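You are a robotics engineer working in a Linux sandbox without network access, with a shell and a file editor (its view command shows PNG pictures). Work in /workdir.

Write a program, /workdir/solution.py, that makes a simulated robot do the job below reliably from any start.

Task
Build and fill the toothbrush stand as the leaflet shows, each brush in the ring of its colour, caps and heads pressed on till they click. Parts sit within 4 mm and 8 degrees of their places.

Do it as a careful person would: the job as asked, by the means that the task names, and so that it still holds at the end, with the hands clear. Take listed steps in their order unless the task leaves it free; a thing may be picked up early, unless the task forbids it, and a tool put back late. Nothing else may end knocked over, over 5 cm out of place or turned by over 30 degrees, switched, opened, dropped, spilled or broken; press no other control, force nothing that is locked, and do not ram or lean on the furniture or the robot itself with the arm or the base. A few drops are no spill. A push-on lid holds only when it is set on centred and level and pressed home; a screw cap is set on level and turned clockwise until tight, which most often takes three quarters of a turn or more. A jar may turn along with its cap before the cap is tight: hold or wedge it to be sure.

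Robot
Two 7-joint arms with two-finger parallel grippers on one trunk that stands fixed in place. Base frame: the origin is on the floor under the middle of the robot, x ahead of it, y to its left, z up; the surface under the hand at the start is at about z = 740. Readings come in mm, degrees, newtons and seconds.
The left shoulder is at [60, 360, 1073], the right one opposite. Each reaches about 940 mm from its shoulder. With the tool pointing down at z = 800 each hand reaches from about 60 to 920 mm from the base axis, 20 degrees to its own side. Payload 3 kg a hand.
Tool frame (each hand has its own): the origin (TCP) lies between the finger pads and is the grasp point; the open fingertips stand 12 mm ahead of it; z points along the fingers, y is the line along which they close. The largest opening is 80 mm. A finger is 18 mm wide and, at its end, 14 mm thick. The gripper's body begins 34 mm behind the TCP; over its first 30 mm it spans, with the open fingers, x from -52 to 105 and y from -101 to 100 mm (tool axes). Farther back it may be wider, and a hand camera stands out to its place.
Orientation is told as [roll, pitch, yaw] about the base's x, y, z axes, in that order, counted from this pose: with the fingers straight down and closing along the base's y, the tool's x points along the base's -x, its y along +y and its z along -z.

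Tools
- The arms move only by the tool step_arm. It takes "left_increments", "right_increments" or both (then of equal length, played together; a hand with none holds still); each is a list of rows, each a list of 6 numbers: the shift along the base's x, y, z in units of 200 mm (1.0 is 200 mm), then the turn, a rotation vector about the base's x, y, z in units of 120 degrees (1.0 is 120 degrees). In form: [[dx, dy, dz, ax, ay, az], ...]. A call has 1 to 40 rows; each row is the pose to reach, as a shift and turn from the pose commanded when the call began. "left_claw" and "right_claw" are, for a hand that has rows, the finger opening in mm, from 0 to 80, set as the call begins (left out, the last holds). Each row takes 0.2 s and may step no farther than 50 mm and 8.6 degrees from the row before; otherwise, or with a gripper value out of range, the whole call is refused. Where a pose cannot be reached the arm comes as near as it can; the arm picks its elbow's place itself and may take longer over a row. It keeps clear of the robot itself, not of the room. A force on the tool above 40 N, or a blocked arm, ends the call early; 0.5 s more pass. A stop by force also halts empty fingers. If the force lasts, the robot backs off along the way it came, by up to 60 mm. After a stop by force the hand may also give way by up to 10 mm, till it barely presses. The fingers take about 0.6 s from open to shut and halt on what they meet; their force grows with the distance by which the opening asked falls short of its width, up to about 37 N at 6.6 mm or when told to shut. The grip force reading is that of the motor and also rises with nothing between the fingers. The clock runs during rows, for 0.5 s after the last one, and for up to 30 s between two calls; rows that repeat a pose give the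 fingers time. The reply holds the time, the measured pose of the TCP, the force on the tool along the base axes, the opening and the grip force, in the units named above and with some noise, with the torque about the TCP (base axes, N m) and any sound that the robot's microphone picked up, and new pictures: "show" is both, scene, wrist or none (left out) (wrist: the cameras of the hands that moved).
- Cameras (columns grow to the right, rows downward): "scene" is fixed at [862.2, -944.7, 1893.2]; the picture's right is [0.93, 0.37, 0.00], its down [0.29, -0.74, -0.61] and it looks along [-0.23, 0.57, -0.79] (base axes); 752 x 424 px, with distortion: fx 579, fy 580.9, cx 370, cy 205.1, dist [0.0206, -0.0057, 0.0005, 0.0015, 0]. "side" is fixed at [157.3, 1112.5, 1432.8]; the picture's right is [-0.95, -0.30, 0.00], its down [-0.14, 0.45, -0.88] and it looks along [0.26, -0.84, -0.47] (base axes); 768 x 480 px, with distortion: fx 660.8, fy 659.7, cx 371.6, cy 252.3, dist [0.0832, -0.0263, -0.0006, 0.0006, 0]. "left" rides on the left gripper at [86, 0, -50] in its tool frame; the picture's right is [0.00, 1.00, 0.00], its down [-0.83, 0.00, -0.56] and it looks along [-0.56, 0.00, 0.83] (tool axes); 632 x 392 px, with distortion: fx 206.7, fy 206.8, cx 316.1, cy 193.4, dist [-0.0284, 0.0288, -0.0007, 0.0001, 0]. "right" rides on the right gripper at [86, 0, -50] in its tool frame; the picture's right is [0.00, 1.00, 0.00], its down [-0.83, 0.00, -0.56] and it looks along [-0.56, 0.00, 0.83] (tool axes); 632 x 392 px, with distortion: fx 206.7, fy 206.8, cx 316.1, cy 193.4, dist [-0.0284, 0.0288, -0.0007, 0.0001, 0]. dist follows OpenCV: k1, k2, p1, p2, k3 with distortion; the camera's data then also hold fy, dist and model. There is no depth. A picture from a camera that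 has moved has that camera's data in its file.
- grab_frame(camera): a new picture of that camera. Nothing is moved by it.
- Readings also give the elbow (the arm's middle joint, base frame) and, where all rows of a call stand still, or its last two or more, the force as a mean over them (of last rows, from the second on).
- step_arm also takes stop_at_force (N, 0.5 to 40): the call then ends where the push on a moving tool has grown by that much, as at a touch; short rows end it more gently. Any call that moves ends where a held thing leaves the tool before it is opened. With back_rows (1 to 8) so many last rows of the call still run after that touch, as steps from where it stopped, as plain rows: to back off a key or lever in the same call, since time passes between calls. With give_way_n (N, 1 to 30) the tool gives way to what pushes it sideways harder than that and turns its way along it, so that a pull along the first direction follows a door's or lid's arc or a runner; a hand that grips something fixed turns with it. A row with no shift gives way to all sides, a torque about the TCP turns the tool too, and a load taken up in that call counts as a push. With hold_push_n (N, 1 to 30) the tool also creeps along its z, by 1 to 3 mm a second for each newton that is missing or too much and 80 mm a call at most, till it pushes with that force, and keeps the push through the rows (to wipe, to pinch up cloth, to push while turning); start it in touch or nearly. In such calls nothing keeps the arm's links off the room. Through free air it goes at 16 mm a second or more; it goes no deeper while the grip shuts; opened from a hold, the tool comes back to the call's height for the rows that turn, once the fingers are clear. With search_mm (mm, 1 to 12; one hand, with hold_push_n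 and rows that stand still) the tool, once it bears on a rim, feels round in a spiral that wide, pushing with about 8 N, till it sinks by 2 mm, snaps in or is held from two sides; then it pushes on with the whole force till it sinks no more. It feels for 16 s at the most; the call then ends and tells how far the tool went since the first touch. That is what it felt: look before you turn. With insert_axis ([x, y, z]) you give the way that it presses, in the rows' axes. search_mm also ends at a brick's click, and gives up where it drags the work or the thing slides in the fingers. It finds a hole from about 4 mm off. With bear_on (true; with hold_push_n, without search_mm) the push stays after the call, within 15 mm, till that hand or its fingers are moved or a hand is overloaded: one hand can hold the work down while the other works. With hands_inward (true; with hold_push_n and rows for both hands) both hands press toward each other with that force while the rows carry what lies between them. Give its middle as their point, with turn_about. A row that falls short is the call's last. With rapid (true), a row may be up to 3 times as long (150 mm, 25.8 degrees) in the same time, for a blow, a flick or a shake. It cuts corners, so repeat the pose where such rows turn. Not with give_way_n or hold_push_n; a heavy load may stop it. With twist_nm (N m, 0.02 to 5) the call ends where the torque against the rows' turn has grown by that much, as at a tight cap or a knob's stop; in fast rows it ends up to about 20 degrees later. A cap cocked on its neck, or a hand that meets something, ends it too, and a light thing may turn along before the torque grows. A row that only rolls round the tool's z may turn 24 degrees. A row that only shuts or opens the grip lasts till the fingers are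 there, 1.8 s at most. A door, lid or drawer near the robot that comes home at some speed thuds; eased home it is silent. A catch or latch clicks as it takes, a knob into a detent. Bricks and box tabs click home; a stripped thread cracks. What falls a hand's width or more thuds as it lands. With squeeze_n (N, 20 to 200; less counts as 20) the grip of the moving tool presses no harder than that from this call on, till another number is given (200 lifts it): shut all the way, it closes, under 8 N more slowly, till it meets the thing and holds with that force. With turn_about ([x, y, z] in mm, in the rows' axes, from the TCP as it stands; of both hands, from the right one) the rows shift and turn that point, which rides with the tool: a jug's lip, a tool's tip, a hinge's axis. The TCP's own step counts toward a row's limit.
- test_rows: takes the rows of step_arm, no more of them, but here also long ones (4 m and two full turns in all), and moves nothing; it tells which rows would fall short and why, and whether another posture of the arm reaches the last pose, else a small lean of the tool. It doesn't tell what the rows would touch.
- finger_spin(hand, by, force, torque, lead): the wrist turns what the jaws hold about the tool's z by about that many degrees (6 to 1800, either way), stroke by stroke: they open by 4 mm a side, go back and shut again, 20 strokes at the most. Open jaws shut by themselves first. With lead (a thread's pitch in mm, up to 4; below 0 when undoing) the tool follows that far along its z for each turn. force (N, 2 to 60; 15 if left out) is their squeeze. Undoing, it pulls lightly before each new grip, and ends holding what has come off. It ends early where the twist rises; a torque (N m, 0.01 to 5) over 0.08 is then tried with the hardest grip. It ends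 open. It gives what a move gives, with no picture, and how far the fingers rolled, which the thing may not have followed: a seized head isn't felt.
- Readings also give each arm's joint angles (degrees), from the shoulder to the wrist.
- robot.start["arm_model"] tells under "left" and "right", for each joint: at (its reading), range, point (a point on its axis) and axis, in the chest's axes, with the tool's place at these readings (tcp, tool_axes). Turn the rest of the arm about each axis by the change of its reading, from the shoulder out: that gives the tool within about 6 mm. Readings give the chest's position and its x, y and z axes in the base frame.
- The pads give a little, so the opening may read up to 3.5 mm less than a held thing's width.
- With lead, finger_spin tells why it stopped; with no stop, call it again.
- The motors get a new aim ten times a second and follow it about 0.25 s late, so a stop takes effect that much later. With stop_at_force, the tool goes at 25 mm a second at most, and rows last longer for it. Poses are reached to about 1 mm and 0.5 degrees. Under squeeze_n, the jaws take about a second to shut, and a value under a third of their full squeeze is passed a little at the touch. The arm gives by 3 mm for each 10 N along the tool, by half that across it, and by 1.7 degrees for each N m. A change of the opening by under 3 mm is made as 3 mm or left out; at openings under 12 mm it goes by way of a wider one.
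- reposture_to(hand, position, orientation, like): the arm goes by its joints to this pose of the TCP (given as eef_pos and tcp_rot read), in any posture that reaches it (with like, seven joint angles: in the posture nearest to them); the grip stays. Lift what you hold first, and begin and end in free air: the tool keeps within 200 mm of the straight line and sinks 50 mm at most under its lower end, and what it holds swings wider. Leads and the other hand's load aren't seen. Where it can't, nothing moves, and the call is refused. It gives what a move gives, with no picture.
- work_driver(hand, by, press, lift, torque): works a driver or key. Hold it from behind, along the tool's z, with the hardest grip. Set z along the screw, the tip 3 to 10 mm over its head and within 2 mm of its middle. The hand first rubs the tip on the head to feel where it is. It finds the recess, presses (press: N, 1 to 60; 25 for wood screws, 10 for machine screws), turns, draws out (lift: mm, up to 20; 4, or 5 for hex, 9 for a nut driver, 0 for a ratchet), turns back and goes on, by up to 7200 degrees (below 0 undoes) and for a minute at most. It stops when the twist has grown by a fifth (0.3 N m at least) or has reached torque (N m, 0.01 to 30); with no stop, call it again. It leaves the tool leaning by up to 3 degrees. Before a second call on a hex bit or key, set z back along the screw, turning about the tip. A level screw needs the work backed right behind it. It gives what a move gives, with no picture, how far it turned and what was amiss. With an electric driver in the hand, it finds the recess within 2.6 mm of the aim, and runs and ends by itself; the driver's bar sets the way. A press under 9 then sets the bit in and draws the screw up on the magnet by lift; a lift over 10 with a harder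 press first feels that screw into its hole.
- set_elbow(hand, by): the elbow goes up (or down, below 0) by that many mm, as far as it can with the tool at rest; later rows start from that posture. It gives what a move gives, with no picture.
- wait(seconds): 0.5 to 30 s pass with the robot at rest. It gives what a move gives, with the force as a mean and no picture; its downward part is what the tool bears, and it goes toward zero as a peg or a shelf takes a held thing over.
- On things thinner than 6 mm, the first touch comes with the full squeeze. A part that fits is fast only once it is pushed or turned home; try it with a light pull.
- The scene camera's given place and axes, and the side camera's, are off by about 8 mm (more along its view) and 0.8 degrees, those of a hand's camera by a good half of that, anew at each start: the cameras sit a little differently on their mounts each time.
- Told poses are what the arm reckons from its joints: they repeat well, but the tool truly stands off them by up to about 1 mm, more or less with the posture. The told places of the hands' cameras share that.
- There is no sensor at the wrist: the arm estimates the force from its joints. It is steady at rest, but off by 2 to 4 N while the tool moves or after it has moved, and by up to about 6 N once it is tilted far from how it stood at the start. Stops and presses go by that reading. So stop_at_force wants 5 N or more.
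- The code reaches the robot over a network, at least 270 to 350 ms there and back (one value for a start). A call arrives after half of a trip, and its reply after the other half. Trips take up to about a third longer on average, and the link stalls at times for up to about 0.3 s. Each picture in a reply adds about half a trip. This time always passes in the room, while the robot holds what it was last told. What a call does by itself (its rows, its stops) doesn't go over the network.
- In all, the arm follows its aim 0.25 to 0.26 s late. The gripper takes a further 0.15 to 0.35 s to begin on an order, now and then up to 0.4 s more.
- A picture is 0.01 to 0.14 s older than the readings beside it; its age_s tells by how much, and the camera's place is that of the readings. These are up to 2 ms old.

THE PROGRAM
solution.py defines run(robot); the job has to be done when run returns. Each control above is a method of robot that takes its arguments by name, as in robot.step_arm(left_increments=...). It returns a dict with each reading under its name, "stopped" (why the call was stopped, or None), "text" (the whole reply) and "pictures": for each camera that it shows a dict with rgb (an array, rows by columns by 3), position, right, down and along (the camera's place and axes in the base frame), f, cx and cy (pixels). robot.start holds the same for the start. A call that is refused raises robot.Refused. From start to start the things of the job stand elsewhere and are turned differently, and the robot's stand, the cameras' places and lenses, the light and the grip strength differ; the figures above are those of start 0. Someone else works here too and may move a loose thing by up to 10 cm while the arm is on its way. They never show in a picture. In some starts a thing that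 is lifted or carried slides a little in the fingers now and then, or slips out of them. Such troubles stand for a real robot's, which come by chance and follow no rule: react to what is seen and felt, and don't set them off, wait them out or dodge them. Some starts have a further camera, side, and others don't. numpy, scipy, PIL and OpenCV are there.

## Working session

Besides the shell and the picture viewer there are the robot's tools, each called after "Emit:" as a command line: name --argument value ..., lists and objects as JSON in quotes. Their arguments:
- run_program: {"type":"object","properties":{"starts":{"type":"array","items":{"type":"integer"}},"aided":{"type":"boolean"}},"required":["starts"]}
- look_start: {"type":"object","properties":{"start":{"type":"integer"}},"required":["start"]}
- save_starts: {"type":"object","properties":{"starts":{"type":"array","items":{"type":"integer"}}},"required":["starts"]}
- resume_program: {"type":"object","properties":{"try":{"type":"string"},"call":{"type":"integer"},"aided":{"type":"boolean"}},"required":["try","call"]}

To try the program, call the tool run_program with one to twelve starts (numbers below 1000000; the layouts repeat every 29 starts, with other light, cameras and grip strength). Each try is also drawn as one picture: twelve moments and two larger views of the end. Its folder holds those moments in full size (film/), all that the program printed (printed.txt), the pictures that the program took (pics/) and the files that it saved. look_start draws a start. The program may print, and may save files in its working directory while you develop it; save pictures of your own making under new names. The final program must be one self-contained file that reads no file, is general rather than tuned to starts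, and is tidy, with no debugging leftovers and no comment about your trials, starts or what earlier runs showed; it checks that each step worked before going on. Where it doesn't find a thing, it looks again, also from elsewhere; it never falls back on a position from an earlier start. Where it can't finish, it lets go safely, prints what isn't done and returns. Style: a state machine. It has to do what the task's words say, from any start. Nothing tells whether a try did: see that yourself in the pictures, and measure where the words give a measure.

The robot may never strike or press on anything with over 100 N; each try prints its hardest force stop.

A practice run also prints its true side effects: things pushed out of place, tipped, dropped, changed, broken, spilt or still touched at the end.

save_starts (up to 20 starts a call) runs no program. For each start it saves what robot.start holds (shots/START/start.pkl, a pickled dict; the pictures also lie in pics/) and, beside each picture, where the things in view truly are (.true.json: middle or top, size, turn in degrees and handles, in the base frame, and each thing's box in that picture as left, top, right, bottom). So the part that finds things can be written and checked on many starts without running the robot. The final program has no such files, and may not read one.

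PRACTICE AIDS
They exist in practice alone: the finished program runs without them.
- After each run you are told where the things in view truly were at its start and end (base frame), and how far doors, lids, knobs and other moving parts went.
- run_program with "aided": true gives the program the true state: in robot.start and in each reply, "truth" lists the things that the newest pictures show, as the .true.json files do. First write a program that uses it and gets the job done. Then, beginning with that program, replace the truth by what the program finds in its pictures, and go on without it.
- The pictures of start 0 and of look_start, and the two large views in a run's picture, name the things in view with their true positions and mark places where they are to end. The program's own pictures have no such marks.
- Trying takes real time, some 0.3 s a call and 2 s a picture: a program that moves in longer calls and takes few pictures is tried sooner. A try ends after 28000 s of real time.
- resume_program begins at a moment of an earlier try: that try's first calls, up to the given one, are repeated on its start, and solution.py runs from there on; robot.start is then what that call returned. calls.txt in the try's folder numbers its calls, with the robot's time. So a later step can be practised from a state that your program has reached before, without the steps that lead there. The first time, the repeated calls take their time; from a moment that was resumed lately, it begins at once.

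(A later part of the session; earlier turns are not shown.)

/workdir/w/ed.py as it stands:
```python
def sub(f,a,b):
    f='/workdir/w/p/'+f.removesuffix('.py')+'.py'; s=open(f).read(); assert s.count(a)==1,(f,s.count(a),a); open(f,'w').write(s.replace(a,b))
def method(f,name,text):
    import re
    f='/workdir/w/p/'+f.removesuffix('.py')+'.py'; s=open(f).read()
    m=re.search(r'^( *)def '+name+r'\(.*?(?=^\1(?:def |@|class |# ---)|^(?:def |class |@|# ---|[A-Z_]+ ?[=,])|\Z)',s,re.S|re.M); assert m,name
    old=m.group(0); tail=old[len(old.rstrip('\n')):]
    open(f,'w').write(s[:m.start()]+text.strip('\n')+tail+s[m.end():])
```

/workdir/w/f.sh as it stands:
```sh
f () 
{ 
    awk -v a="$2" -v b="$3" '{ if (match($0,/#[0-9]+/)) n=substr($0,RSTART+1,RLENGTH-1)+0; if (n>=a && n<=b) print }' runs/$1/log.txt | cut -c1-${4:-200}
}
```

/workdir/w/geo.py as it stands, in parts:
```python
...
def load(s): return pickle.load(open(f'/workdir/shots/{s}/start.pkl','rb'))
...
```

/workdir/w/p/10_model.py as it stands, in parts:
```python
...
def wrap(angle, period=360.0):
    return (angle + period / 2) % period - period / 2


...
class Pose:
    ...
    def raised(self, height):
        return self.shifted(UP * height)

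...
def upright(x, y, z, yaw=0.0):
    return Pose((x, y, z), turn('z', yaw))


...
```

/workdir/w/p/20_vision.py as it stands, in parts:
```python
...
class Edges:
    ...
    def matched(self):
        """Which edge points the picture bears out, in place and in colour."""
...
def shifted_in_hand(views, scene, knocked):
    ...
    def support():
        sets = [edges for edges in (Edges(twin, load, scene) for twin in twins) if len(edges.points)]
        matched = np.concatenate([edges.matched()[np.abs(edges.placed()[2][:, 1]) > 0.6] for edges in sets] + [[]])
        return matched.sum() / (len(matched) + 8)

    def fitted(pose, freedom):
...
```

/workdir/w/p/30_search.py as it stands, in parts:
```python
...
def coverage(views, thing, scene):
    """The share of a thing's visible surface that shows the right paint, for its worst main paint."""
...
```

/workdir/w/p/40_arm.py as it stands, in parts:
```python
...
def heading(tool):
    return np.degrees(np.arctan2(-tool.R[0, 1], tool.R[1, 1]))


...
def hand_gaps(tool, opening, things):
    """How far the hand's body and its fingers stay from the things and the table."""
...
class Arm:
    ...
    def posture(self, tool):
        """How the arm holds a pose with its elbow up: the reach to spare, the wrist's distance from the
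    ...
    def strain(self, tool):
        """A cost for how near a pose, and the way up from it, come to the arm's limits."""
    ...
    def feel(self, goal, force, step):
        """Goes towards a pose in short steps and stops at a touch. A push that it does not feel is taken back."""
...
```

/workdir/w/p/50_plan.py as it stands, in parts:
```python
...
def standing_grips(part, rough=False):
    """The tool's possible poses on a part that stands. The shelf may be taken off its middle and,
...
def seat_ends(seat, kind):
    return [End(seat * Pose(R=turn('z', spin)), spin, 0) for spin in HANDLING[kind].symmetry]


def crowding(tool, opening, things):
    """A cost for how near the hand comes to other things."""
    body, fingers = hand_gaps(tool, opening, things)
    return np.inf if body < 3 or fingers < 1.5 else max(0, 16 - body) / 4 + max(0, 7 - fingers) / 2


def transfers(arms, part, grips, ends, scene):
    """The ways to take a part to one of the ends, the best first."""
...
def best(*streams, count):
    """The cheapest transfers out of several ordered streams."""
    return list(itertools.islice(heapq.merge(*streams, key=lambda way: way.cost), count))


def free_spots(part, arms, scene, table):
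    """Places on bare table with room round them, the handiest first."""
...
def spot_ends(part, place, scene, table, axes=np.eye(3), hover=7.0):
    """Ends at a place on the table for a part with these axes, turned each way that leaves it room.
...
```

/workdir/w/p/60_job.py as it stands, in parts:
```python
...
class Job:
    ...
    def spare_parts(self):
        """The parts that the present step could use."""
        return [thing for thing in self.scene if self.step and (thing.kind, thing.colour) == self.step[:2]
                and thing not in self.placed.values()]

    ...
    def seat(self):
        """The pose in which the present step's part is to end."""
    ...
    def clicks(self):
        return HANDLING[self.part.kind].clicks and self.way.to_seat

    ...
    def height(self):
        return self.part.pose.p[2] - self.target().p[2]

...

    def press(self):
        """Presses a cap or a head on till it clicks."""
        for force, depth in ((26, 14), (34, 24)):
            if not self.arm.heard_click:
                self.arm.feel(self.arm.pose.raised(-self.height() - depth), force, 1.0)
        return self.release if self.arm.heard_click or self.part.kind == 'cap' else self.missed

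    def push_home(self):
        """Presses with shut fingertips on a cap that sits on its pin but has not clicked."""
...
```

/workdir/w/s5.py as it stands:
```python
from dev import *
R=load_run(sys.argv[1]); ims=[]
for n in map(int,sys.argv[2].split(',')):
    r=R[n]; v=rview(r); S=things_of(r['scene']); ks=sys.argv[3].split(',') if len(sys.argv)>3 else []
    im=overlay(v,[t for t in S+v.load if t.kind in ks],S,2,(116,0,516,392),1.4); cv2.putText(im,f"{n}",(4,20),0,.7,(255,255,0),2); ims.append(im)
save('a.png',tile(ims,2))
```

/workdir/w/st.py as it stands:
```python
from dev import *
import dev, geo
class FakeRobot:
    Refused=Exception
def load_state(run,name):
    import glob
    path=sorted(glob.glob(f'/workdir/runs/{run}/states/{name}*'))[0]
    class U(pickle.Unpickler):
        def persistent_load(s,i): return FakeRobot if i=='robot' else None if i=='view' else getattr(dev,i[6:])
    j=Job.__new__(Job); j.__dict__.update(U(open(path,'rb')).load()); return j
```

```bash
cd /workdir/w; cat > t26.py <<'EOF'
from st import *
j=load_state(sys.argv[1],sys.argv[2])
print(j.seat().p,j.seat().yaw,[a.shoulder for a in j.arms],j.table.low,j.table.high)
for t in j.obstacles: print('  ',t,t.pose.p,'%.0f'%t.pose.yaw)
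p=j.spare_parts()[0]; others=[t for t in j.obstacles if t is not p]
for a in j.arms:
  for g in standing_grips(p,True):
    tool=j.seat()*g.pose
    if abs(wrap(heading(tool)))<100 and abs(g.pose.R[2,1])<0.01:
        s=a.strain(tool)
        if a.posture(tool.raised(120)).spare>-25: print(a.name,g.pose.p,'h%.0f/%.0f'%(heading(tool),180-tool.lean),'cost %.1f strain %.1f'%(g.cost,s),'spare %.0f %.0f'%(a.posture(tool).spare,a.posture(tool.raised(120)).spare),hand_gaps(tool,56,others))
EOF
python3 t26.py 021_start210 0081_plan; python3 t26.py 021_start181 0[01]*_plan | head -3; ls ../runs/021_start181/states | grep plan | head -20
```

```text
[ 816.59 -108.72  806.  ] -87.66245280356947 [array([  59.76,  359.82, 1073.  ]), array([  60.04, -360.18, 1073.  ])] [ 470. -750.] [1190.  650.]
   base [ 776.46 -110.7   740.  ] -88
   rest [870.11 285.74 740.  ] -93
   shelf [870.11 285.74 757.  ] -93
   holder [664.48 221.42 740.  ] 85
   leaflet [935.44 -37.06 740.  ] -88
   rack [ 750.45 -401.45  740.  ] -94
   green handle [ 775.94 -328.14  745.99] -94
   orange handle [ 772.25 -378.    745.99] -94
   pink handle [ 768.55 -427.86  746.  ] -94
   blue handle [ 764.86 -477.73  746.  ] -94
   blue head [ 727.08 -324.51  745.99] -94
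   pink head [ 723.38 -374.38  746.  ] -94
   orange head [ 719.69 -424.24  746.  ] -94
   green head [ 715.99 -474.1   746.01] -94
   cup [581.88  24.29 740.  ] 4
   cup [549.9  194.19 740.  ] 7
   dispenser [ 537.73 -205.35  740.  ] -16
   timer [650.2    2.83 740.  ] -11
   cap [667.43 386.93 740.  ] 0
   cap [704.28  80.64 740.  ] -2
   board [811.58  13.92 748.  ] 92
   board [ 821.59 -231.36  748.  ] 91
   wall [1250.    0.  740.] 0
left [-75.     0.    14.21] h-88/14 cost 8.9 strain inf spare -22 -22 [25.0, 25.0]
left [-75.     0.    14.21] h92/14 cost 8.2 strain inf spare -22 -22 [25.0, 25.0]
left [-75.    0.   14.8] h92/21 cost 9.2 strain inf spare -13 -11 [np.float64(20.848550800125153), 25.0]
left [-30.     0.    15.17] h92/28 cost 6.5 strain inf spare -26 -21 [np.float64(24.002255674921585), 25.0]
left [-75.     0.    15.17] h92/28 cost 10.2 strain inf spare -6 -2 [np.float64(16.17476484331425), 25.0]
left [-30.     0.    15.32] h92/35 cost 7.5 strain inf spare -19 -12 [np.float64(17.92811063000562), 25.0]
left [-75.     0.    15.32] h92/35 cost 11.2 strain inf spare 0 6 [np.float64(11.299501836759354), 25.0]
right [ 0.    0.   14.21] h-88/14 cost 2.7 strain inf spare -7 -9 [np.float64(20.936820275941983), 25.0]
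right [-30.     0.    14.21] h-88/14 cost 5.2 strain inf spare -17 -20 [np.float64(22.665128917903864), 25.0]
right [30.    0.   14.21] h-88/14 cost 5.2 strain inf spare 3 0 [25.0, 25.0]
right [75.    0.   14.21] h-88/14 cost 8.9 strain 4.3 spare 15 12 [25.0, 25.0]
right [ 0.   0.  13.4] h-88/7 cost 1.4 strain inf spare 1 -1 [25.0, 25.0]
right [-30.    0.   13.4] h-88/7 cost 3.9 strain inf spare -8 -11 [25.0, 25.0]
right [30.   0.  13.4] h-88/7 cost 3.9 strain 4.6 spare 10 7 [25.0, 25.0]
right [75.   0.  13.4] h-88/7 cost 7.6 strain 3.4 spare 21 18 [25.0, 25.0]
right [ 0.   0.  12.4] h-88/0 cost 0.0 strain 4.4 spare 9 6 [25.0, 25.0]
right [-30.    0.   12.4] h-88/0 cost 2.5 strain inf spare -0 -2 [25.0, 25.0]
right [30.   0.  12.4] h-88/0 cost 2.5 strain 3.6 spare 16 14 [25.0, 25.0]
right [-75.    0.   12.4] h-88/0 cost 6.2 strain inf spare -15 -17 [25.0, 25.0]
right [75.   0.  12.4] h-88/0 cost 6.2 strain 2.4 spare 26 24 [25.0, 25.0]
right [ 0.   0.  13.4] h-88/7 cost 1.0 strain 3.4 spare 15 13 [25.0, 25.0]
right [-30.    0.   13.4] h-88/7 cost 3.5 strain 4.3 spare 7 5 [25.0, 25.0]
right [30.   0.  13.4] h-88/7 cost 3.5 strain 2.6 spare 22 20 [25.0, 25.0]
right [-75.    0.   13.4] h-88/7 cost 7.2 strain inf spare -7 -8 [25.0, 25.0]
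right [75.   0.  13.4] h-88/7 cost 7.2 strain 1.5 spare 30 28 [25.0, 25.0]
right [ 0.    0.   14.21] h-88/14 cost 2.0 strain 2.3 spare 20 19 [25.0, 25.0]
right [-30.     0.    14.21] h-88/14 cost 4.5 strain 3.2 spare 13 12 [25.0, 25.0]
right [30.    0.   14.21] h-88/14 cost 4.5 strain 1.7 spare 26 25 [25.0, 25.0]
right [-75.     0.    14.21] h-88/14 cost 8.2 strain inf spare 0 -0 [25.0, 25.0]
right [75.    0.   14.21] h-88/14 cost 8.2 strain 1.1 spare 32 32 [25.0, 25.0]
right [ 0.   0.  14.8] h-88/21 cost 3.0 strain 1.8 spare 23 24 [25.0, 25.0]
right [-30.    0.   14.8] h-88/21 cost 5.5 strain 2.3 spare 17 18 [25.0, 25.0]
right [30.   0.  14.8] h-88/21 cost 5.5 strain 1.4 spare 28 29 [25.0, 25.0]
right [-75.    0.   14.8] h-88/21 cost 9.2 strain 3.6 spare 6 7 [25.0, 25.0]
right [75.   0.  14.8] h-88/21 cost 9.2 strain 0.9 spare 34 34 [np.float64(20.885474550807235), 25.0]
right [ 0.    0.   15.17] h-88/28 cost 4.0 strain 1.7 spare 25 28 [25.0, 25.0]
right [-30.     0.    15.17] h-88/28 cost 6.5 strain 2.1 spare 20 23 [25.0, 25.0]
right [30.    0.   15.17] h-88/28 cost 6.5 strain 1.3 spare 29 32 [np.float64(24.06348093201461), 25.0]
right [-75.     0.    15.17] h-88/28 cost 10.2 strain 2.9 spare 10 13 [25.0, 25.0]
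right [75.    0.   15.17] h-88/28 cost 10.2 strain 1.0 spare 34 36 [np.float64(16.209946190304553), 25.0]
right [ 0.    0.   15.32] h-88/35 cost 5.0 strain 1.6 spare 26 31 [25.0, 25.0]
right [-30.     0.    15.32] h-88/35 cost 7.5 strain 2.0 spare 21 26 [25.0, 25.0]
right [30.    0.   15.32] h-88/35 cost 7.5 strain 1.3 spare 29 34 [np.float64(17.991066517954906), 25.0]
right [-75.     0.    15.32] h-88/35 cost 11.2 strain 2.7 spare 12 18 [25.0, 25.0]
right [75.    0.   15.32] h-88/35 cost 11.2 strain 1.1 spare 32 37 [np.float64(7.786359409138782), 25.0]
right [ 0.    0.   14.21] h92/14 cost 2.7 strain 2.2 spare 20 19 [np.float64(20.968045870391542), 25.0]
right [-30.     0.    14.21] h92/14 cost 5.2 strain 2.7 spare 13 12 [25.0, 25.0]
right [30.    0.   14.21] h92/14 cost 5.2 strain 1.7 spare 26 25 [np.float64(22.63389620362853), 25.0]
right [-75.     0.    14.21] h92/14 cost 8.9 strain inf spare 0 -0 [25.0, 25.0]
right [75.    0.   14.21] h92/14 cost 8.9 strain 1.1 spare 32 32 [25.0, 25.0]
right [ 0.   0.  13.4] h92/7 cost 1.4 strain 2.6 spare 15 13 [25.0, 25.0]
right [-30.    0.   13.4] h92/7 cost 3.9 strain 3.3 spare 7 5 [25.0, 25.0]
right [30.   0.  13.4] h92/7 cost 3.9 strain 2.1 spare 22 20 [25.0, 25.0]
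right [-75.    0.   13.4] h92/7 cost 7.6 strain inf spare -7 -8 [25.0, 25.0]
right [75.   0.  13.4] h92/7 cost 7.6 strain 1.4 spare 30 28 [25.0, 25.0]
right [ 0.   0.  12.4] h92/0 cost 0.0 strain 3.2 spare 9 6 [25.0, 25.0]
right [-30.    0.   12.4] h92/0 cost 2.5 strain inf spare -0 -2 [25.0, 25.0]
right [30.   0.  12.4] h92/0 cost 2.5 strain 2.6 spare 16 14 [25.0, 25.0]
right [-75.    0.   12.4] h92/0 cost 6.2 strain inf spare -15 -17 [25.0, 25.0]
right [75.   0.  12.4] h92/0 cost 6.2 strain 1.8 spare 26 24 [25.0, 25.0]
right [ 0.   0.  13.4] h92/7 cost 1.0 strain inf spare 1 -1 [25.0, 25.0]
right [-30.    0.   13.4] h92/7 cost 3.5 strain inf spare -8 -11 [25.0, 25.0]
right [30.   0.  13.4] h92/7 cost 3.5 strain 3.1 spare 10 7 [25.0, 25.0]
right [75.   0.  13.4] h92/7 cost 7.2 strain 2.2 spare 21 18 [25.0, 25.0]
right [ 0.    0.   14.21] h92/14 cost 2.0 strain inf spare -7 -9 [25.0, 25.0]
right [-30.     0.    14.21] h92/14 cost 4.5 strain inf spare -17 -20 [25.0, 25.0]
right [30.    0.   14.21] h92/14 cost 4.5 strain inf spare 3 0 [25.0, 25.0]
right [75.    0.   14.21] h92/14 cost 8.2 strain 2.7 spare 15 12 [25.0, 25.0]
right [ 0.   0.  14.8] h92/21 cost 3.0 strain inf spare -16 -18 [25.0, 25.0]
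right [30.   0.  14.8] h92/21 cost 5.5 strain inf spare -6 -7 [25.0, 25.0]
right [75.   0.  14.8] h92/21 cost 9.2 strain 3.2 spare 8 6 [25.0, 25.0]
right [30.    0.   15.17] h92/28 cost 6.5 strain inf spare -15 -15 [25.0, 25.0]
right [75.    0.   15.17] h92/28 cost 10.2 strain inf spare 0 -0 [25.0, 25.0]
right [30.    0.   15.32] h92/35 cost 7.5 strain inf spare -24 -23 [25.0, 25.0]
right [75.    0.   15.32] h92/35 cost 11.2 strain inf spare -8 -7 [25.0, 25.0]
[798.24  16.01 748.19] -84.03039369318266 [array([  60.1,  360. , 1073.1]), array([  60.1, -360. , 1073.1])] [ 470. -750.] [1190.  650.]
   base [ 771.14 -109.49  740.19] -84
   rest [870.11 286.47 740.  ] -93
0043_plan.pkl
0064_plan.pkl
0077_plan.pkl
0106_plan.pkl
0120_plan.pkl
0137_plan.pkl
0157_plan.pkl
0178_plan.pkl
0194_plan.pkl
0210_plan.pkl
0235_plan.pkl
0237_plan.pkl
```

```bash
cd /workdir/w; cat > t27.py <<'EOF'
from st import *
j=load_state(sys.argv[1],sys.argv[2])
p=j.spare_parts()[0]; others=[t for t in j.obstacles if t is not p]
rows=[]
for a in j.arms:
  for g in standing_grips(p,True):
    tool=p.pose*g.pose; s=a.strain(tool)
    if s<99: rows.append((g.cost+s+crowding(tool,56,others),a.name,g.pose.p,'h%.0f/%.0f'%(heading(tool),180-tool.lean),'cost %.1f strain %.1f'%(g.cost,s),'spare %.0f %.0f'%(a.posture(tool).spare,a.posture(tool.raised(120)).spare),np.round(hand_gaps(tool,56,others),1)))
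print(len(rows))
for r in sorted(rows,key=lambda r:r[0])[:8]: print(*r)
for pl in free_spots(p,j.arms,j.obstacles,j.table):
    E=spot_ends(p,pl,j.obstacles,j.table); out=[]
    for e in E:
        q=copy.copy(p); q.pose=upright(*pl,e.pose.yaw)
        on=best(transfers(j.arms,q,standing_grips(q),seat_ends(j.seat(),p.kind),others),count=1)
        w=best(transfers(j.arms,p,standing_grips(p,True),[e],j.obstacles),count=1)
        out.append('%.0f:%s/%s'%(e.pose.yaw,w and '%.0f'%w[0].cost,on and '%.0f'%on[0].cost))
    print(pl,out)
EOF
python3 t27.py 021_start210 0081_plan; grep -n "^== approach.*shelf" ../runs/021_start181/log.txt ../runs/018_start123/log.txt
```

```text
125
14.432623443856746 left [ 0.    0.   12.31] h-93/7 cost 11.5 strain 2.9 spare 10 18 [25.   7.5]
14.432623443856746 left [ 0.    0.   12.31] h87/7 cost 11.5 strain 2.9 spare 10 18 [25.   7.5]
15.414174704506337 left [ 0.    0.   13.31] h87/10 cost 12.5 strain 2.9 spare 10 18 [25.   7.7]
15.528990764042797 left [ 0.    0.   13.31] h-94/10 cost 12.5 strain 3.0 spare 9 17 [25.   7.7]
15.764174704506345 left [ 0.    0.   13.31] h-93/10 cost 12.8 strain 2.9 spare 10 18 [25.   7.7]
16.214036468078294 left [ 0.    0.   13.31] h86/10 cost 12.8 strain 3.4 spare 9 17 [25.   7.7]
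16.498863585327182 left [ 0.    0.   14.12] h88/16 cost 13.5 strain 3.0 spare 9 18 [25.   7.9]
16.72300313004509 left [ 0.    0.   14.12] h-95/16 cost 13.5 strain 3.2 spare 6 15 [25.   7.9]
[560. -90. 740.] []
[530.  90. 740.] []
[ 620. -150.  740.] []
[650. -60. 740.] []
[620. 120. 740.] []
[560. 300. 740.] []
[ 590. -330.  740.] ['-120:[]/6', '60:[]/7']
[ 620. -240.  740.] ['-90:[]/7', '90:[]/12']
[770. 120. 740.] []
[ 530. -270.  740.] []
[560. 390. 740.] ['-90:20/[]', '90:18/[]']
[770. 210. 740.] ['-90:17/[]', '90:18/[]']
../runs/021_start181/log.txt:184:== approach #108 ('shelf', 'white', 0) shelf left cost 39.5 spin None end [770. 210. 747.] tilt 7>7
../runs/021_start181/log.txt:210:== approach #121 ('shelf', 'white', 0) shelf left cost 16.5 spin 0 end [ 812.  -104.8  806. ] tilt 28>28
../runs/018_start123/log.txt:135:== approach #80 ('shelf', 'white', 0) shelf left cost 32.5 spin 0 end [ 815.5 -108.2  806. ] tilt 15>15
```

View /workdir/runs/021_start210/pics/000_scene.png

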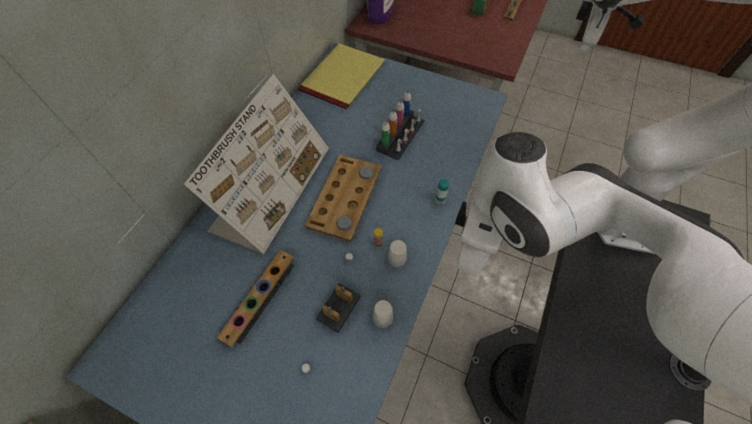

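```bash
cd /workdir; . w/f.sh; f 021_start181 210 240 170 | grep -v "search "; ls runs/021_start181; cd w; python3 s5.py 021_start181 $(grep -A12 "^== examine" ../runs/021_start181/log.txt | grep LOOK | sed 's/.*#\([0-9]*\) t.*/\1/' | head -4 | paste -sd,) handle,head,rack
```

```text
   #210 t557 r n4 [809.4 -80.4 940.9] h46/7 e[ 0.3 -0.7 -0.3] 0.0 F[0.1, -0.1, -1.6] w38.0 q3:11    LOOK
  fit base v2 d(tool)[-0.31, -0.05, -0.35] r[0.  0.  0.1] -> [ 771.1 -108.9  739.7] y-84.0 l0.0 q0.95/470 c1.00
  fit shelf v2 d(tool)[-0.04, 0.11, -0.13] r[ 0.  0. -0.] -> [ 811.7 -104.1  806.3] y-84.0 l0.1 q0.87/710 c0.98
  fit green handle v2 d(tool)[0.91, 0.14, -0.24] r[-0.1 -0.   0.6] -> [808.2 -78.8 748.4] y-84.6 l0.2 q0.75/433 c0.95
== next_step #210 ('handle', 'green', -26.0) 
== plan #210 ('handle', 'blue', 26.0) 
== approach #211 ('handle', 'blue', 26.0) blue handle right cost 3.0 spin 0 end [ 814.4 -130.   748. ] tilt 14>14
   #212 t562 r n12 [ 764.5 -477.   950. ] h36/14 e[-0.4  0.2 -0.2] 0.2 F[0.2, 0.4, -0.6] w38.0 q3:10    LOOK
  fit blue handle v1 d(tool)[-0.54, 0.16, 0.12] r[ 0.  0. -0.] -> [ 765.2 -476.8  746. ] y-94.3 l0.0 q0.88/248 c0.92
   #213 t564 r n3 [ 765.2 -476.7  898.3] h36/14 e[0.  0.1 0.1] 0.4 F[-0.2, -0.2, -0.6] w38.0 q3:10    LOOK
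  fit blue handle v2 d(tool)[0.04, 0.05, -0.06] r[ 0.  0. -0.] -> [ 765.1 -476.8  746.1] y-94.3 l0.0 q0.86/495 c0.91
== grasp #213 ('handle', 'blue', 26.0) 
   #214 t565 r n1 [ 765.2 -476.5  894.6] h35/14 e[0.1 0.3 0.3] 0.5 F[-0.7, -0.3, -0.6] w38.0 q3:10    
   #215 t569 r n14 [ 764.8 -476.7  846.2] h36/14 e[-0.3  0.1 -0.1] 0.5 F[0.0, -0.5, -0.6] w38.0 q3:10 {'stop_at_force': 10}   
   #216 t570 r n1 [ 764.9 -476.8  846.4] h36/14 e[ 0.1 -0.1  0.2] 0.0 F[0.1, -0.5, -0.6] w38.0 q3:10    LOOK
  fit blue handle v1 d(tool)[-0.07, -0.12, -0.01] r[ 0.  0. -0.] -> [ 765.2 -476.8  746. ] y-94.3 l0.0 q0.80/241 c0.55
  fit blue handle v3 d(tool)[0.05, 0.06, -0.06] r[ 0.  0. -0.] -> [ 765.2 -476.8  746.1] y-94.2 l0.0 q0.84/736 c0.77
   #217 t572 r n2 [ 764.8 -476.9  846.4] h36/14 e[-0.1 -0.1  0. ] 0.3 F[0.5, 0.4, 0.1] w25.1 q3:10    LOOK
  fit blue handle v1 d(tool)[-0.07, -0.14, -0.01] r[ 0.3  0.  -0.7] -> [ 765.3 -476.9  746.1] y-93.7 l0.4 q0.79/186 c0.43
== carry #217 ('handle', 'blue', 26.0) 
   SLIPPED [ 764.9 -476.5  976.2] 0.0 stopped in row 5 (right hand): the held thing left the tool; the commanded pose is now the measured one
== slipped #218 ('handle', 'blue', 26.0) 
   #219 t576 r n2 [ 764.7 -476.  1036.4] h36/14 e[-0.2  0.5  0.2] 0.1 F[-0.3, 0.3, -1.0] w38.0 q3:11    
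== next_step #220 ('handle', 'blue', 26.0) 
== find #220 ('handle', 'blue', 26.0) blue handle [ 763.1 -475.9  740. ] y-93.8 l0.0
   #222 t584 r n13 [ 763.1 -489.2 1052.8] h100/20 e[-0.4  0.2  0.2] 0.3 F[-0.8, -0.2, -1.0] w79.6 q3:10    LOOK
   #224 t588 r n14 [ 692.  -501.7 1041. ] h20/5 e[ 0.5 -0.6 -0.1] 0.4 F[-1.0, 0.0, -0.4] w79.6 q3:3    LOOK
   #226 t592 r n14 [ 723.8 -411.8 1040.8] h-60/5 e[-0.2 -0.2 -0.3] 0.4 F[-0.2, -0.7, -1.5] w79.6 q3:-4    LOOK
  locate blue handle 0.90 [ 732.4 -491.6  774. ] y85.5 l91.8
== examine #226 ('handle', 'blue', 26.0) blue handle [ 732.4 -491.6  774. ] y85.5 l91.8
   #228 t598 r n9 [ 724.5 -408.2  889.6] h-20/5 e[0.1 0.2 0.2] 0.4 F[-1.3, 0.9, -1.6] w79.6 q3:1    LOOK
   #230 t602 r n14 [ 714.9 -456.7  880. ] h60/12 e[ 0.4 -0.   0.4] 0.2 F[-0.7, 0.1, -1.0] w79.6 q3:21    LOOK
   #232 t609 r n26 [ 736.4 -428.7  889.1] h-100/20 e[-0.2  0.1 -0.3] 0.1 F[0.0, -0.6, -0.4] w79.6 q3:-2    LOOK
   #234 t615 r n24 [ 763.9 -440.7  919.7] h65/2 e[-0.6 -0.4  0.1] 0.2 F[-0.5, 0.4, -0.2] w79.6 q3:17    
   #235 t619 r n13 [ 777.8 -445.2  879.5] h140/12 e[ 0.6  0.4 -0.1] 0.4 F[-1.7, 0.1, -0.8] w79.6 q3:29    LOOK
  locate blue handle 0.86 [ 732.2 -491.4  775.1] y85.5 l92.0
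  orient blue handle [ 732.2 -491.4  775.1] y-110.3 l92.0 centre [ 735.5 -413.4  771.9] axis [0.07, 1.0, -0.03] b0.89
== next_step #235 ('handle', 'blue', 26.0) 
== plan #235 ('handle', 'blue', 26.0) 
   #236 t631 r n21 [ 550.5 -726.5 1051.9] h-23/1 e[-0.3  0.1  0.1] 0.6 F[0.0, -0.7, -0.5] w79.6 q3:3    
   #237 t633 r n3 [ 540.1 -740.  1059.1] h-30/0 e[ 0.1  0.  -0.9] 0.6 F[0.3, -0.4, -0.8] w79.6 q3:2    
== plan #237 ('handle', 'blue', 26.0) 
== give_up #237 ('handle', 'blue', 26.0) 
== finish #237 ('handle', 'blue', 26.0) 
   #238 t638 r n3 [ 540.  -739.8 1060.2] h-30/0 e[0.  0.2 0.2] 0.1 F[-0.1, -0.6, -0.4] w79.6 q3:2    
calls.txt
film
film.png
log.txt
pics
printed.txt
solution.py
states
views.pkl
```

View /workdir/w/a.png

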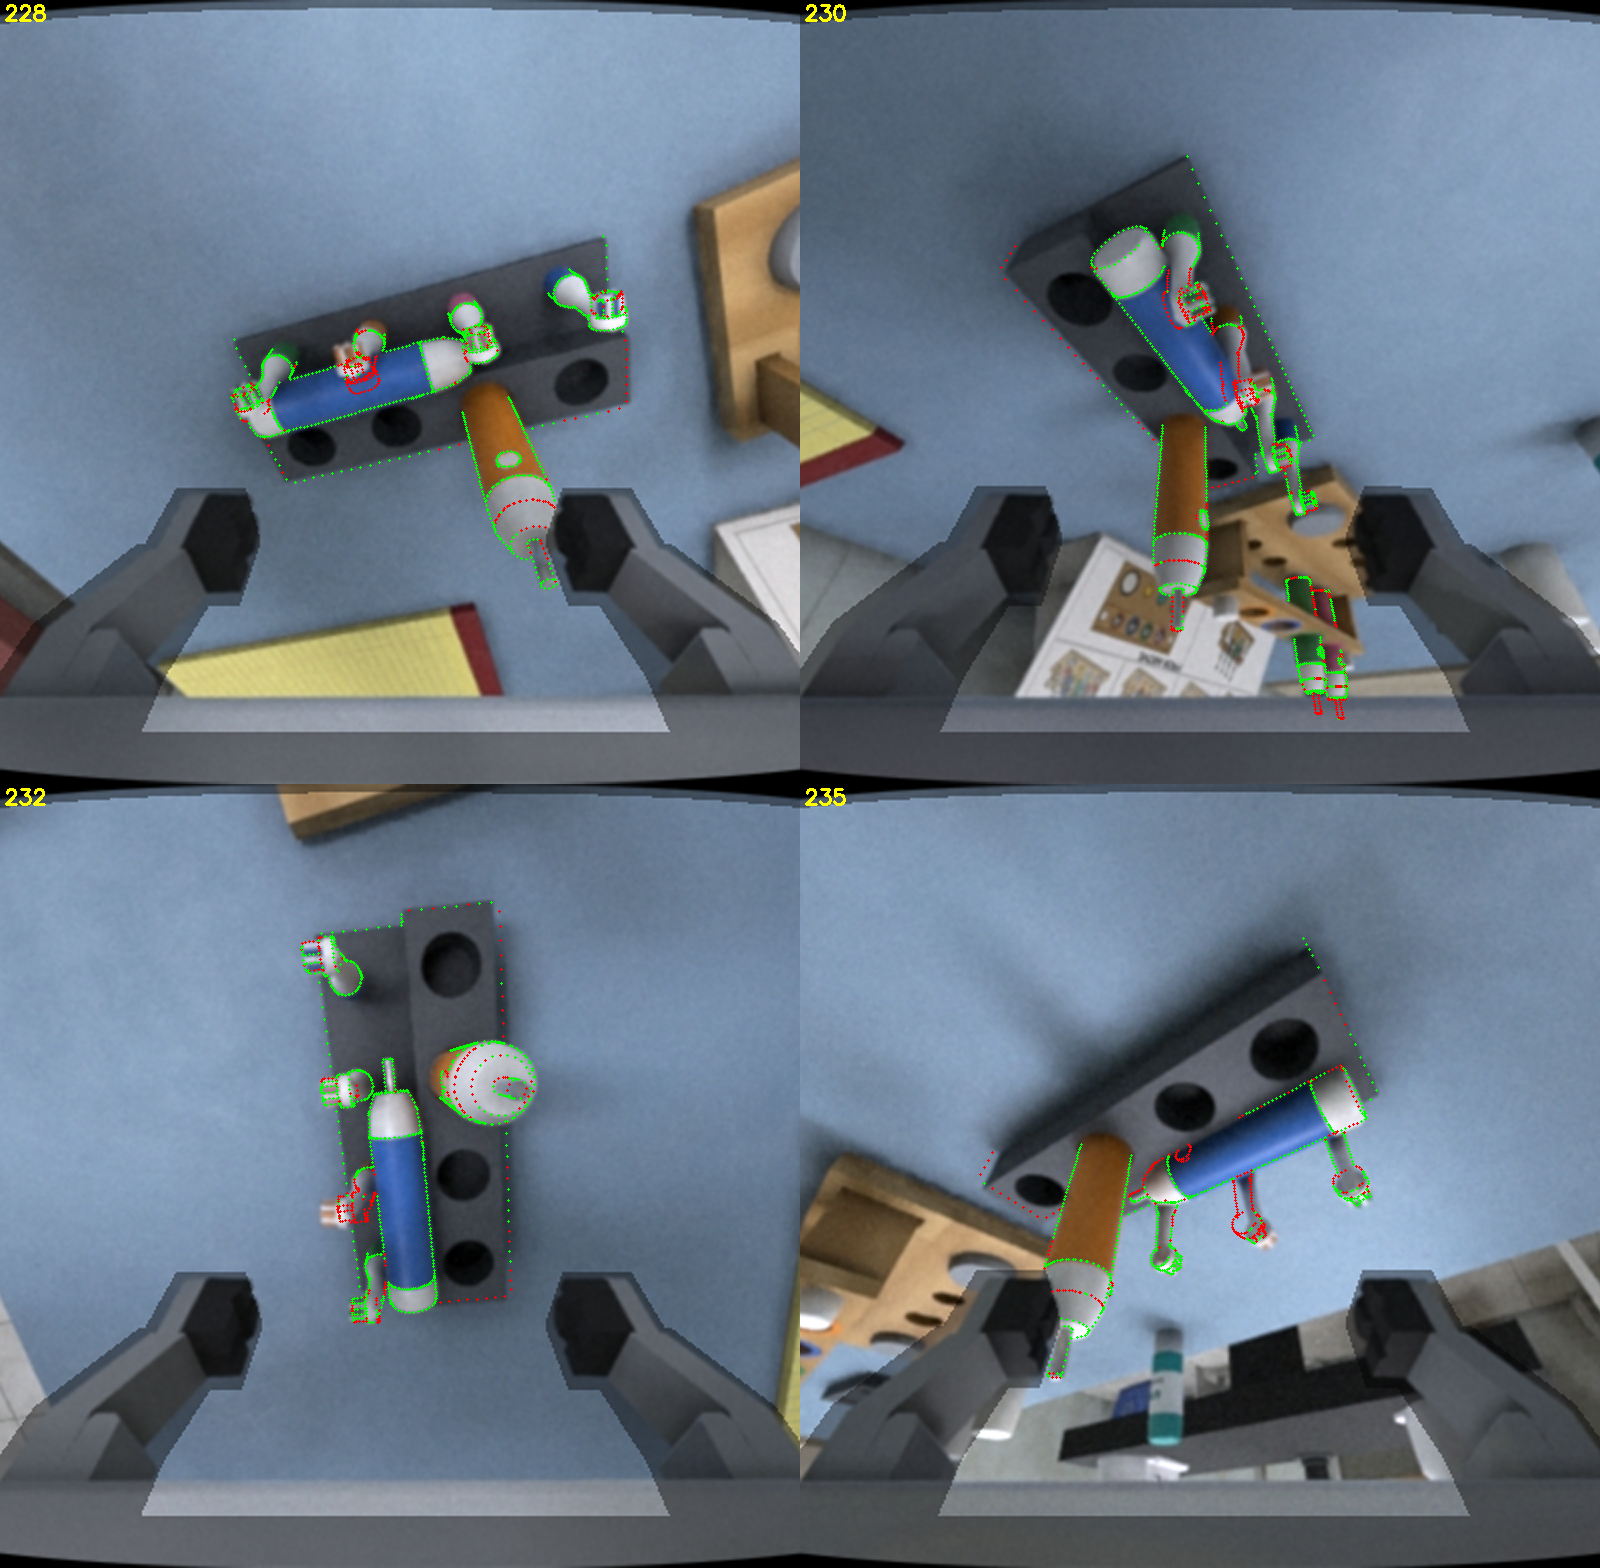

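```bash
cd /workdir/w; cp -r p p_old6; cat t10.py; cat > e1.py <<'EOF'
from ed import *
# 1. slide detector: colour and a prior against large slides
sub('20_vision',"""        return matched.sum() / (len(matched) + 8)
""","""        return matched.sum() / (len(matched) + 8) + 0.2 * coverage(twins[1:2], load, scene) \\
            - 0.004 * abs(load.pose.p[2] - start.p[2])
""")
# 2. pressing
method('60_job','press','''
    def press(self):
        """Presses a cap or a head on till it clicks."""
        for force, depth in ((26, 14), (34, 24), (34, 24)):
            if not self.arm.heard_click and (force < 30 or self.arm.stopped or self.height() < self.entry):
                self.arm.feel(self.arm.pose.raised(-max(0, self.height()) - depth), force, 1.0)
        return self.release
''')
EOF
python3 - <<'EOF'
import glob,json,numpy as np
for s in range(29):
    for d in (f'/workdir/shots/{s}',):
        T={}
        for f in glob.glob(d+'/**/*.true.json',recursive=True):
            J=json.load(open(f)); J=J if isinstance(J,list) else J.get('things',J)
            for t in J: T[t['name']]=t
        if 'bamboo base' not in T: print(s,'?'); continue
        b=T['bamboo base']; c=np.array(b['centre'][:2]); y=np.radians(b['yaw']); seat=c+40*np.array([-np.sin(y),np.cos(y)])
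        sh=T.get('brush shelf',{}).get('centre')
        print(s,c,round(b['yaw']),'seat dist L/R',[round(np.linalg.norm(seat-(60,k*360))) for k in (1,-1)],'shelf',sh and sh[:2])
EOF
```

```text
from dev import *
import geo
class R: pass
LF={(s%29):[d for d in pickle.load(open(f'det{s}.pkl','rb')) if d[0]=='leaflet'][0] for s in range(100,112)}
class FT:
    def __init__(s,xs): s.low,s.high=np.array([xs-50,-700.]),np.array([xs+670,700.])
    def room(s,p): return np.minimum(p[:,:2]-s.low,s.high-(200,0)-p[:,:2]).min(1)
def setup(s):
    r=R(); r.start=geo.load(s); arms=[Arm(r,'left'),Arm(r,'right')]; S=from_truth(geo.truth(s))
    if s in LF: S.append(Thing('leaflet',Pose(LF[s][2],LF[s][3])))
    return arms,S,FT(min(t.pose.p[0] for t in S))
if __name__=='__main__':
  for s in map(int,sys.argv[1:]):
    arms,S,table=setup(s); t0=time.time()
    base=[t for t in S if t.kind=='base'][0]; done=[]; line=''
    for k,c,place in STEPS:
        seat=base.pose*Pose(place); P=[t for t in S if (t.kind,t.colour)==(k,c) and t not in done]
        if not P: line+=' ?'; continue
        W=sorted(ways_to_seat(arms,P,seat,S,table),key=lambda w:w.cost); w=W[0] if W else None; p=w.part if w else P[0]
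        line+=f' {k[:2]}'+(f'{"" if w.to_seat else "*"}{w.arm.name[0].upper()}{w.cost:.0f}' if w else '!!!')
        p.pose=seat; done.append(p)
    print(s,line,round(time.time()-t0),flush=True)
0 [ 531. -144.] 178 seat dist L/R [719, 502] shelf [695.0, 221.0]
1 [ 608. -175.] 180 seat dist L/R [794, 567] shelf [690.0, 252.0]
2 [ 446. -136.] -103 seat dist L/R [660, 476] shelf [666.0, 204.0]
3 [495.  81.] -170 seat dist L/R [545, 597] shelf [742.0, 352.0]
4 [ 556. -119.] -176 seat dist L/R [720, 538] shelf [628.0, 178.0]
5 [649.  54.] 45 seat dist L/R [626, 714] shelf [689.0, 385.0]
6 [615. -74.] -161 seat dist L/R [738, 620] shelf [713.0, 359.0]
7 [808. -97.] -84 seat dist L/R [909, 832] shelf [870.0, 286.0]
8 [627. -29.] -79 seat dist L/R [716, 694] shelf [738.0, 311.0]
9 [ 521. -140.] -33 seat dist L/R [671, 545] shelf [610.0, 185.0]
10 [ 548. -186.] -131 seat dist L/R [772, 539] shelf [662.0, 148.0]
11 [481. -24.] 28 seat dist L/R [532, 547] shelf [603.0, 281.0]
12 [514.  63.] -90 seat dist L/R [576, 650] shelf [616.0, 381.0]
13 [675. -23.] 178 seat dist L/R [745, 682] shelf [780.0, 292.0]
14 [509.  -2.] -95 seat dist L/R [610, 604] shelf [603.0, 304.0]
15 [ 698. -125.] -85 seat dist L/R [831, 719] shelf [739.0, 266.0]
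16 [487.  18.] -4 seat dist L/R [525, 599] shelf [680.0, 361.0]
17 [652.  15.] -74 seat dist L/R [713, 739] shelf [803.0, 401.0]
18 [574.   8.] 171 seat dist L/R [641, 605] shelf [715.0, 342.0]
19 [ 709. -100.] -110 seat dist L/R [834, 729] shelf [741.0, 210.0]
20 [724.   8.] 80 seat dist L/R [714, 729] shelf [768.0, 352.0]
21 [638.  72.] -95 seat dist L/R [683, 752] shelf [721.0, 396.0]
22 [418. -14.] -90 seat dist L/R [546, 527] shelf [579.0, 404.0]
23 [551.  21.] -70 seat dist L/R [621, 660] shelf [776.0, 345.0]
24 [630. -47.] 2 seat dist L/R [677, 669] shelf [768.0, 284.0]
25 [612. -35.] 168 seat dist L/R [696, 614] shelf [711.0, 324.0]
26 [517.  24.] -94 seat dist L/R [601, 626] shelf [787.0, 395.0]
27 [598. -36.] -67 seat dist L/R [689, 668] shelf [826.0, 252.0]
28 [683. -32.] -83 seat dist L/R [767, 742] shelf [782.0, 319.0]
```

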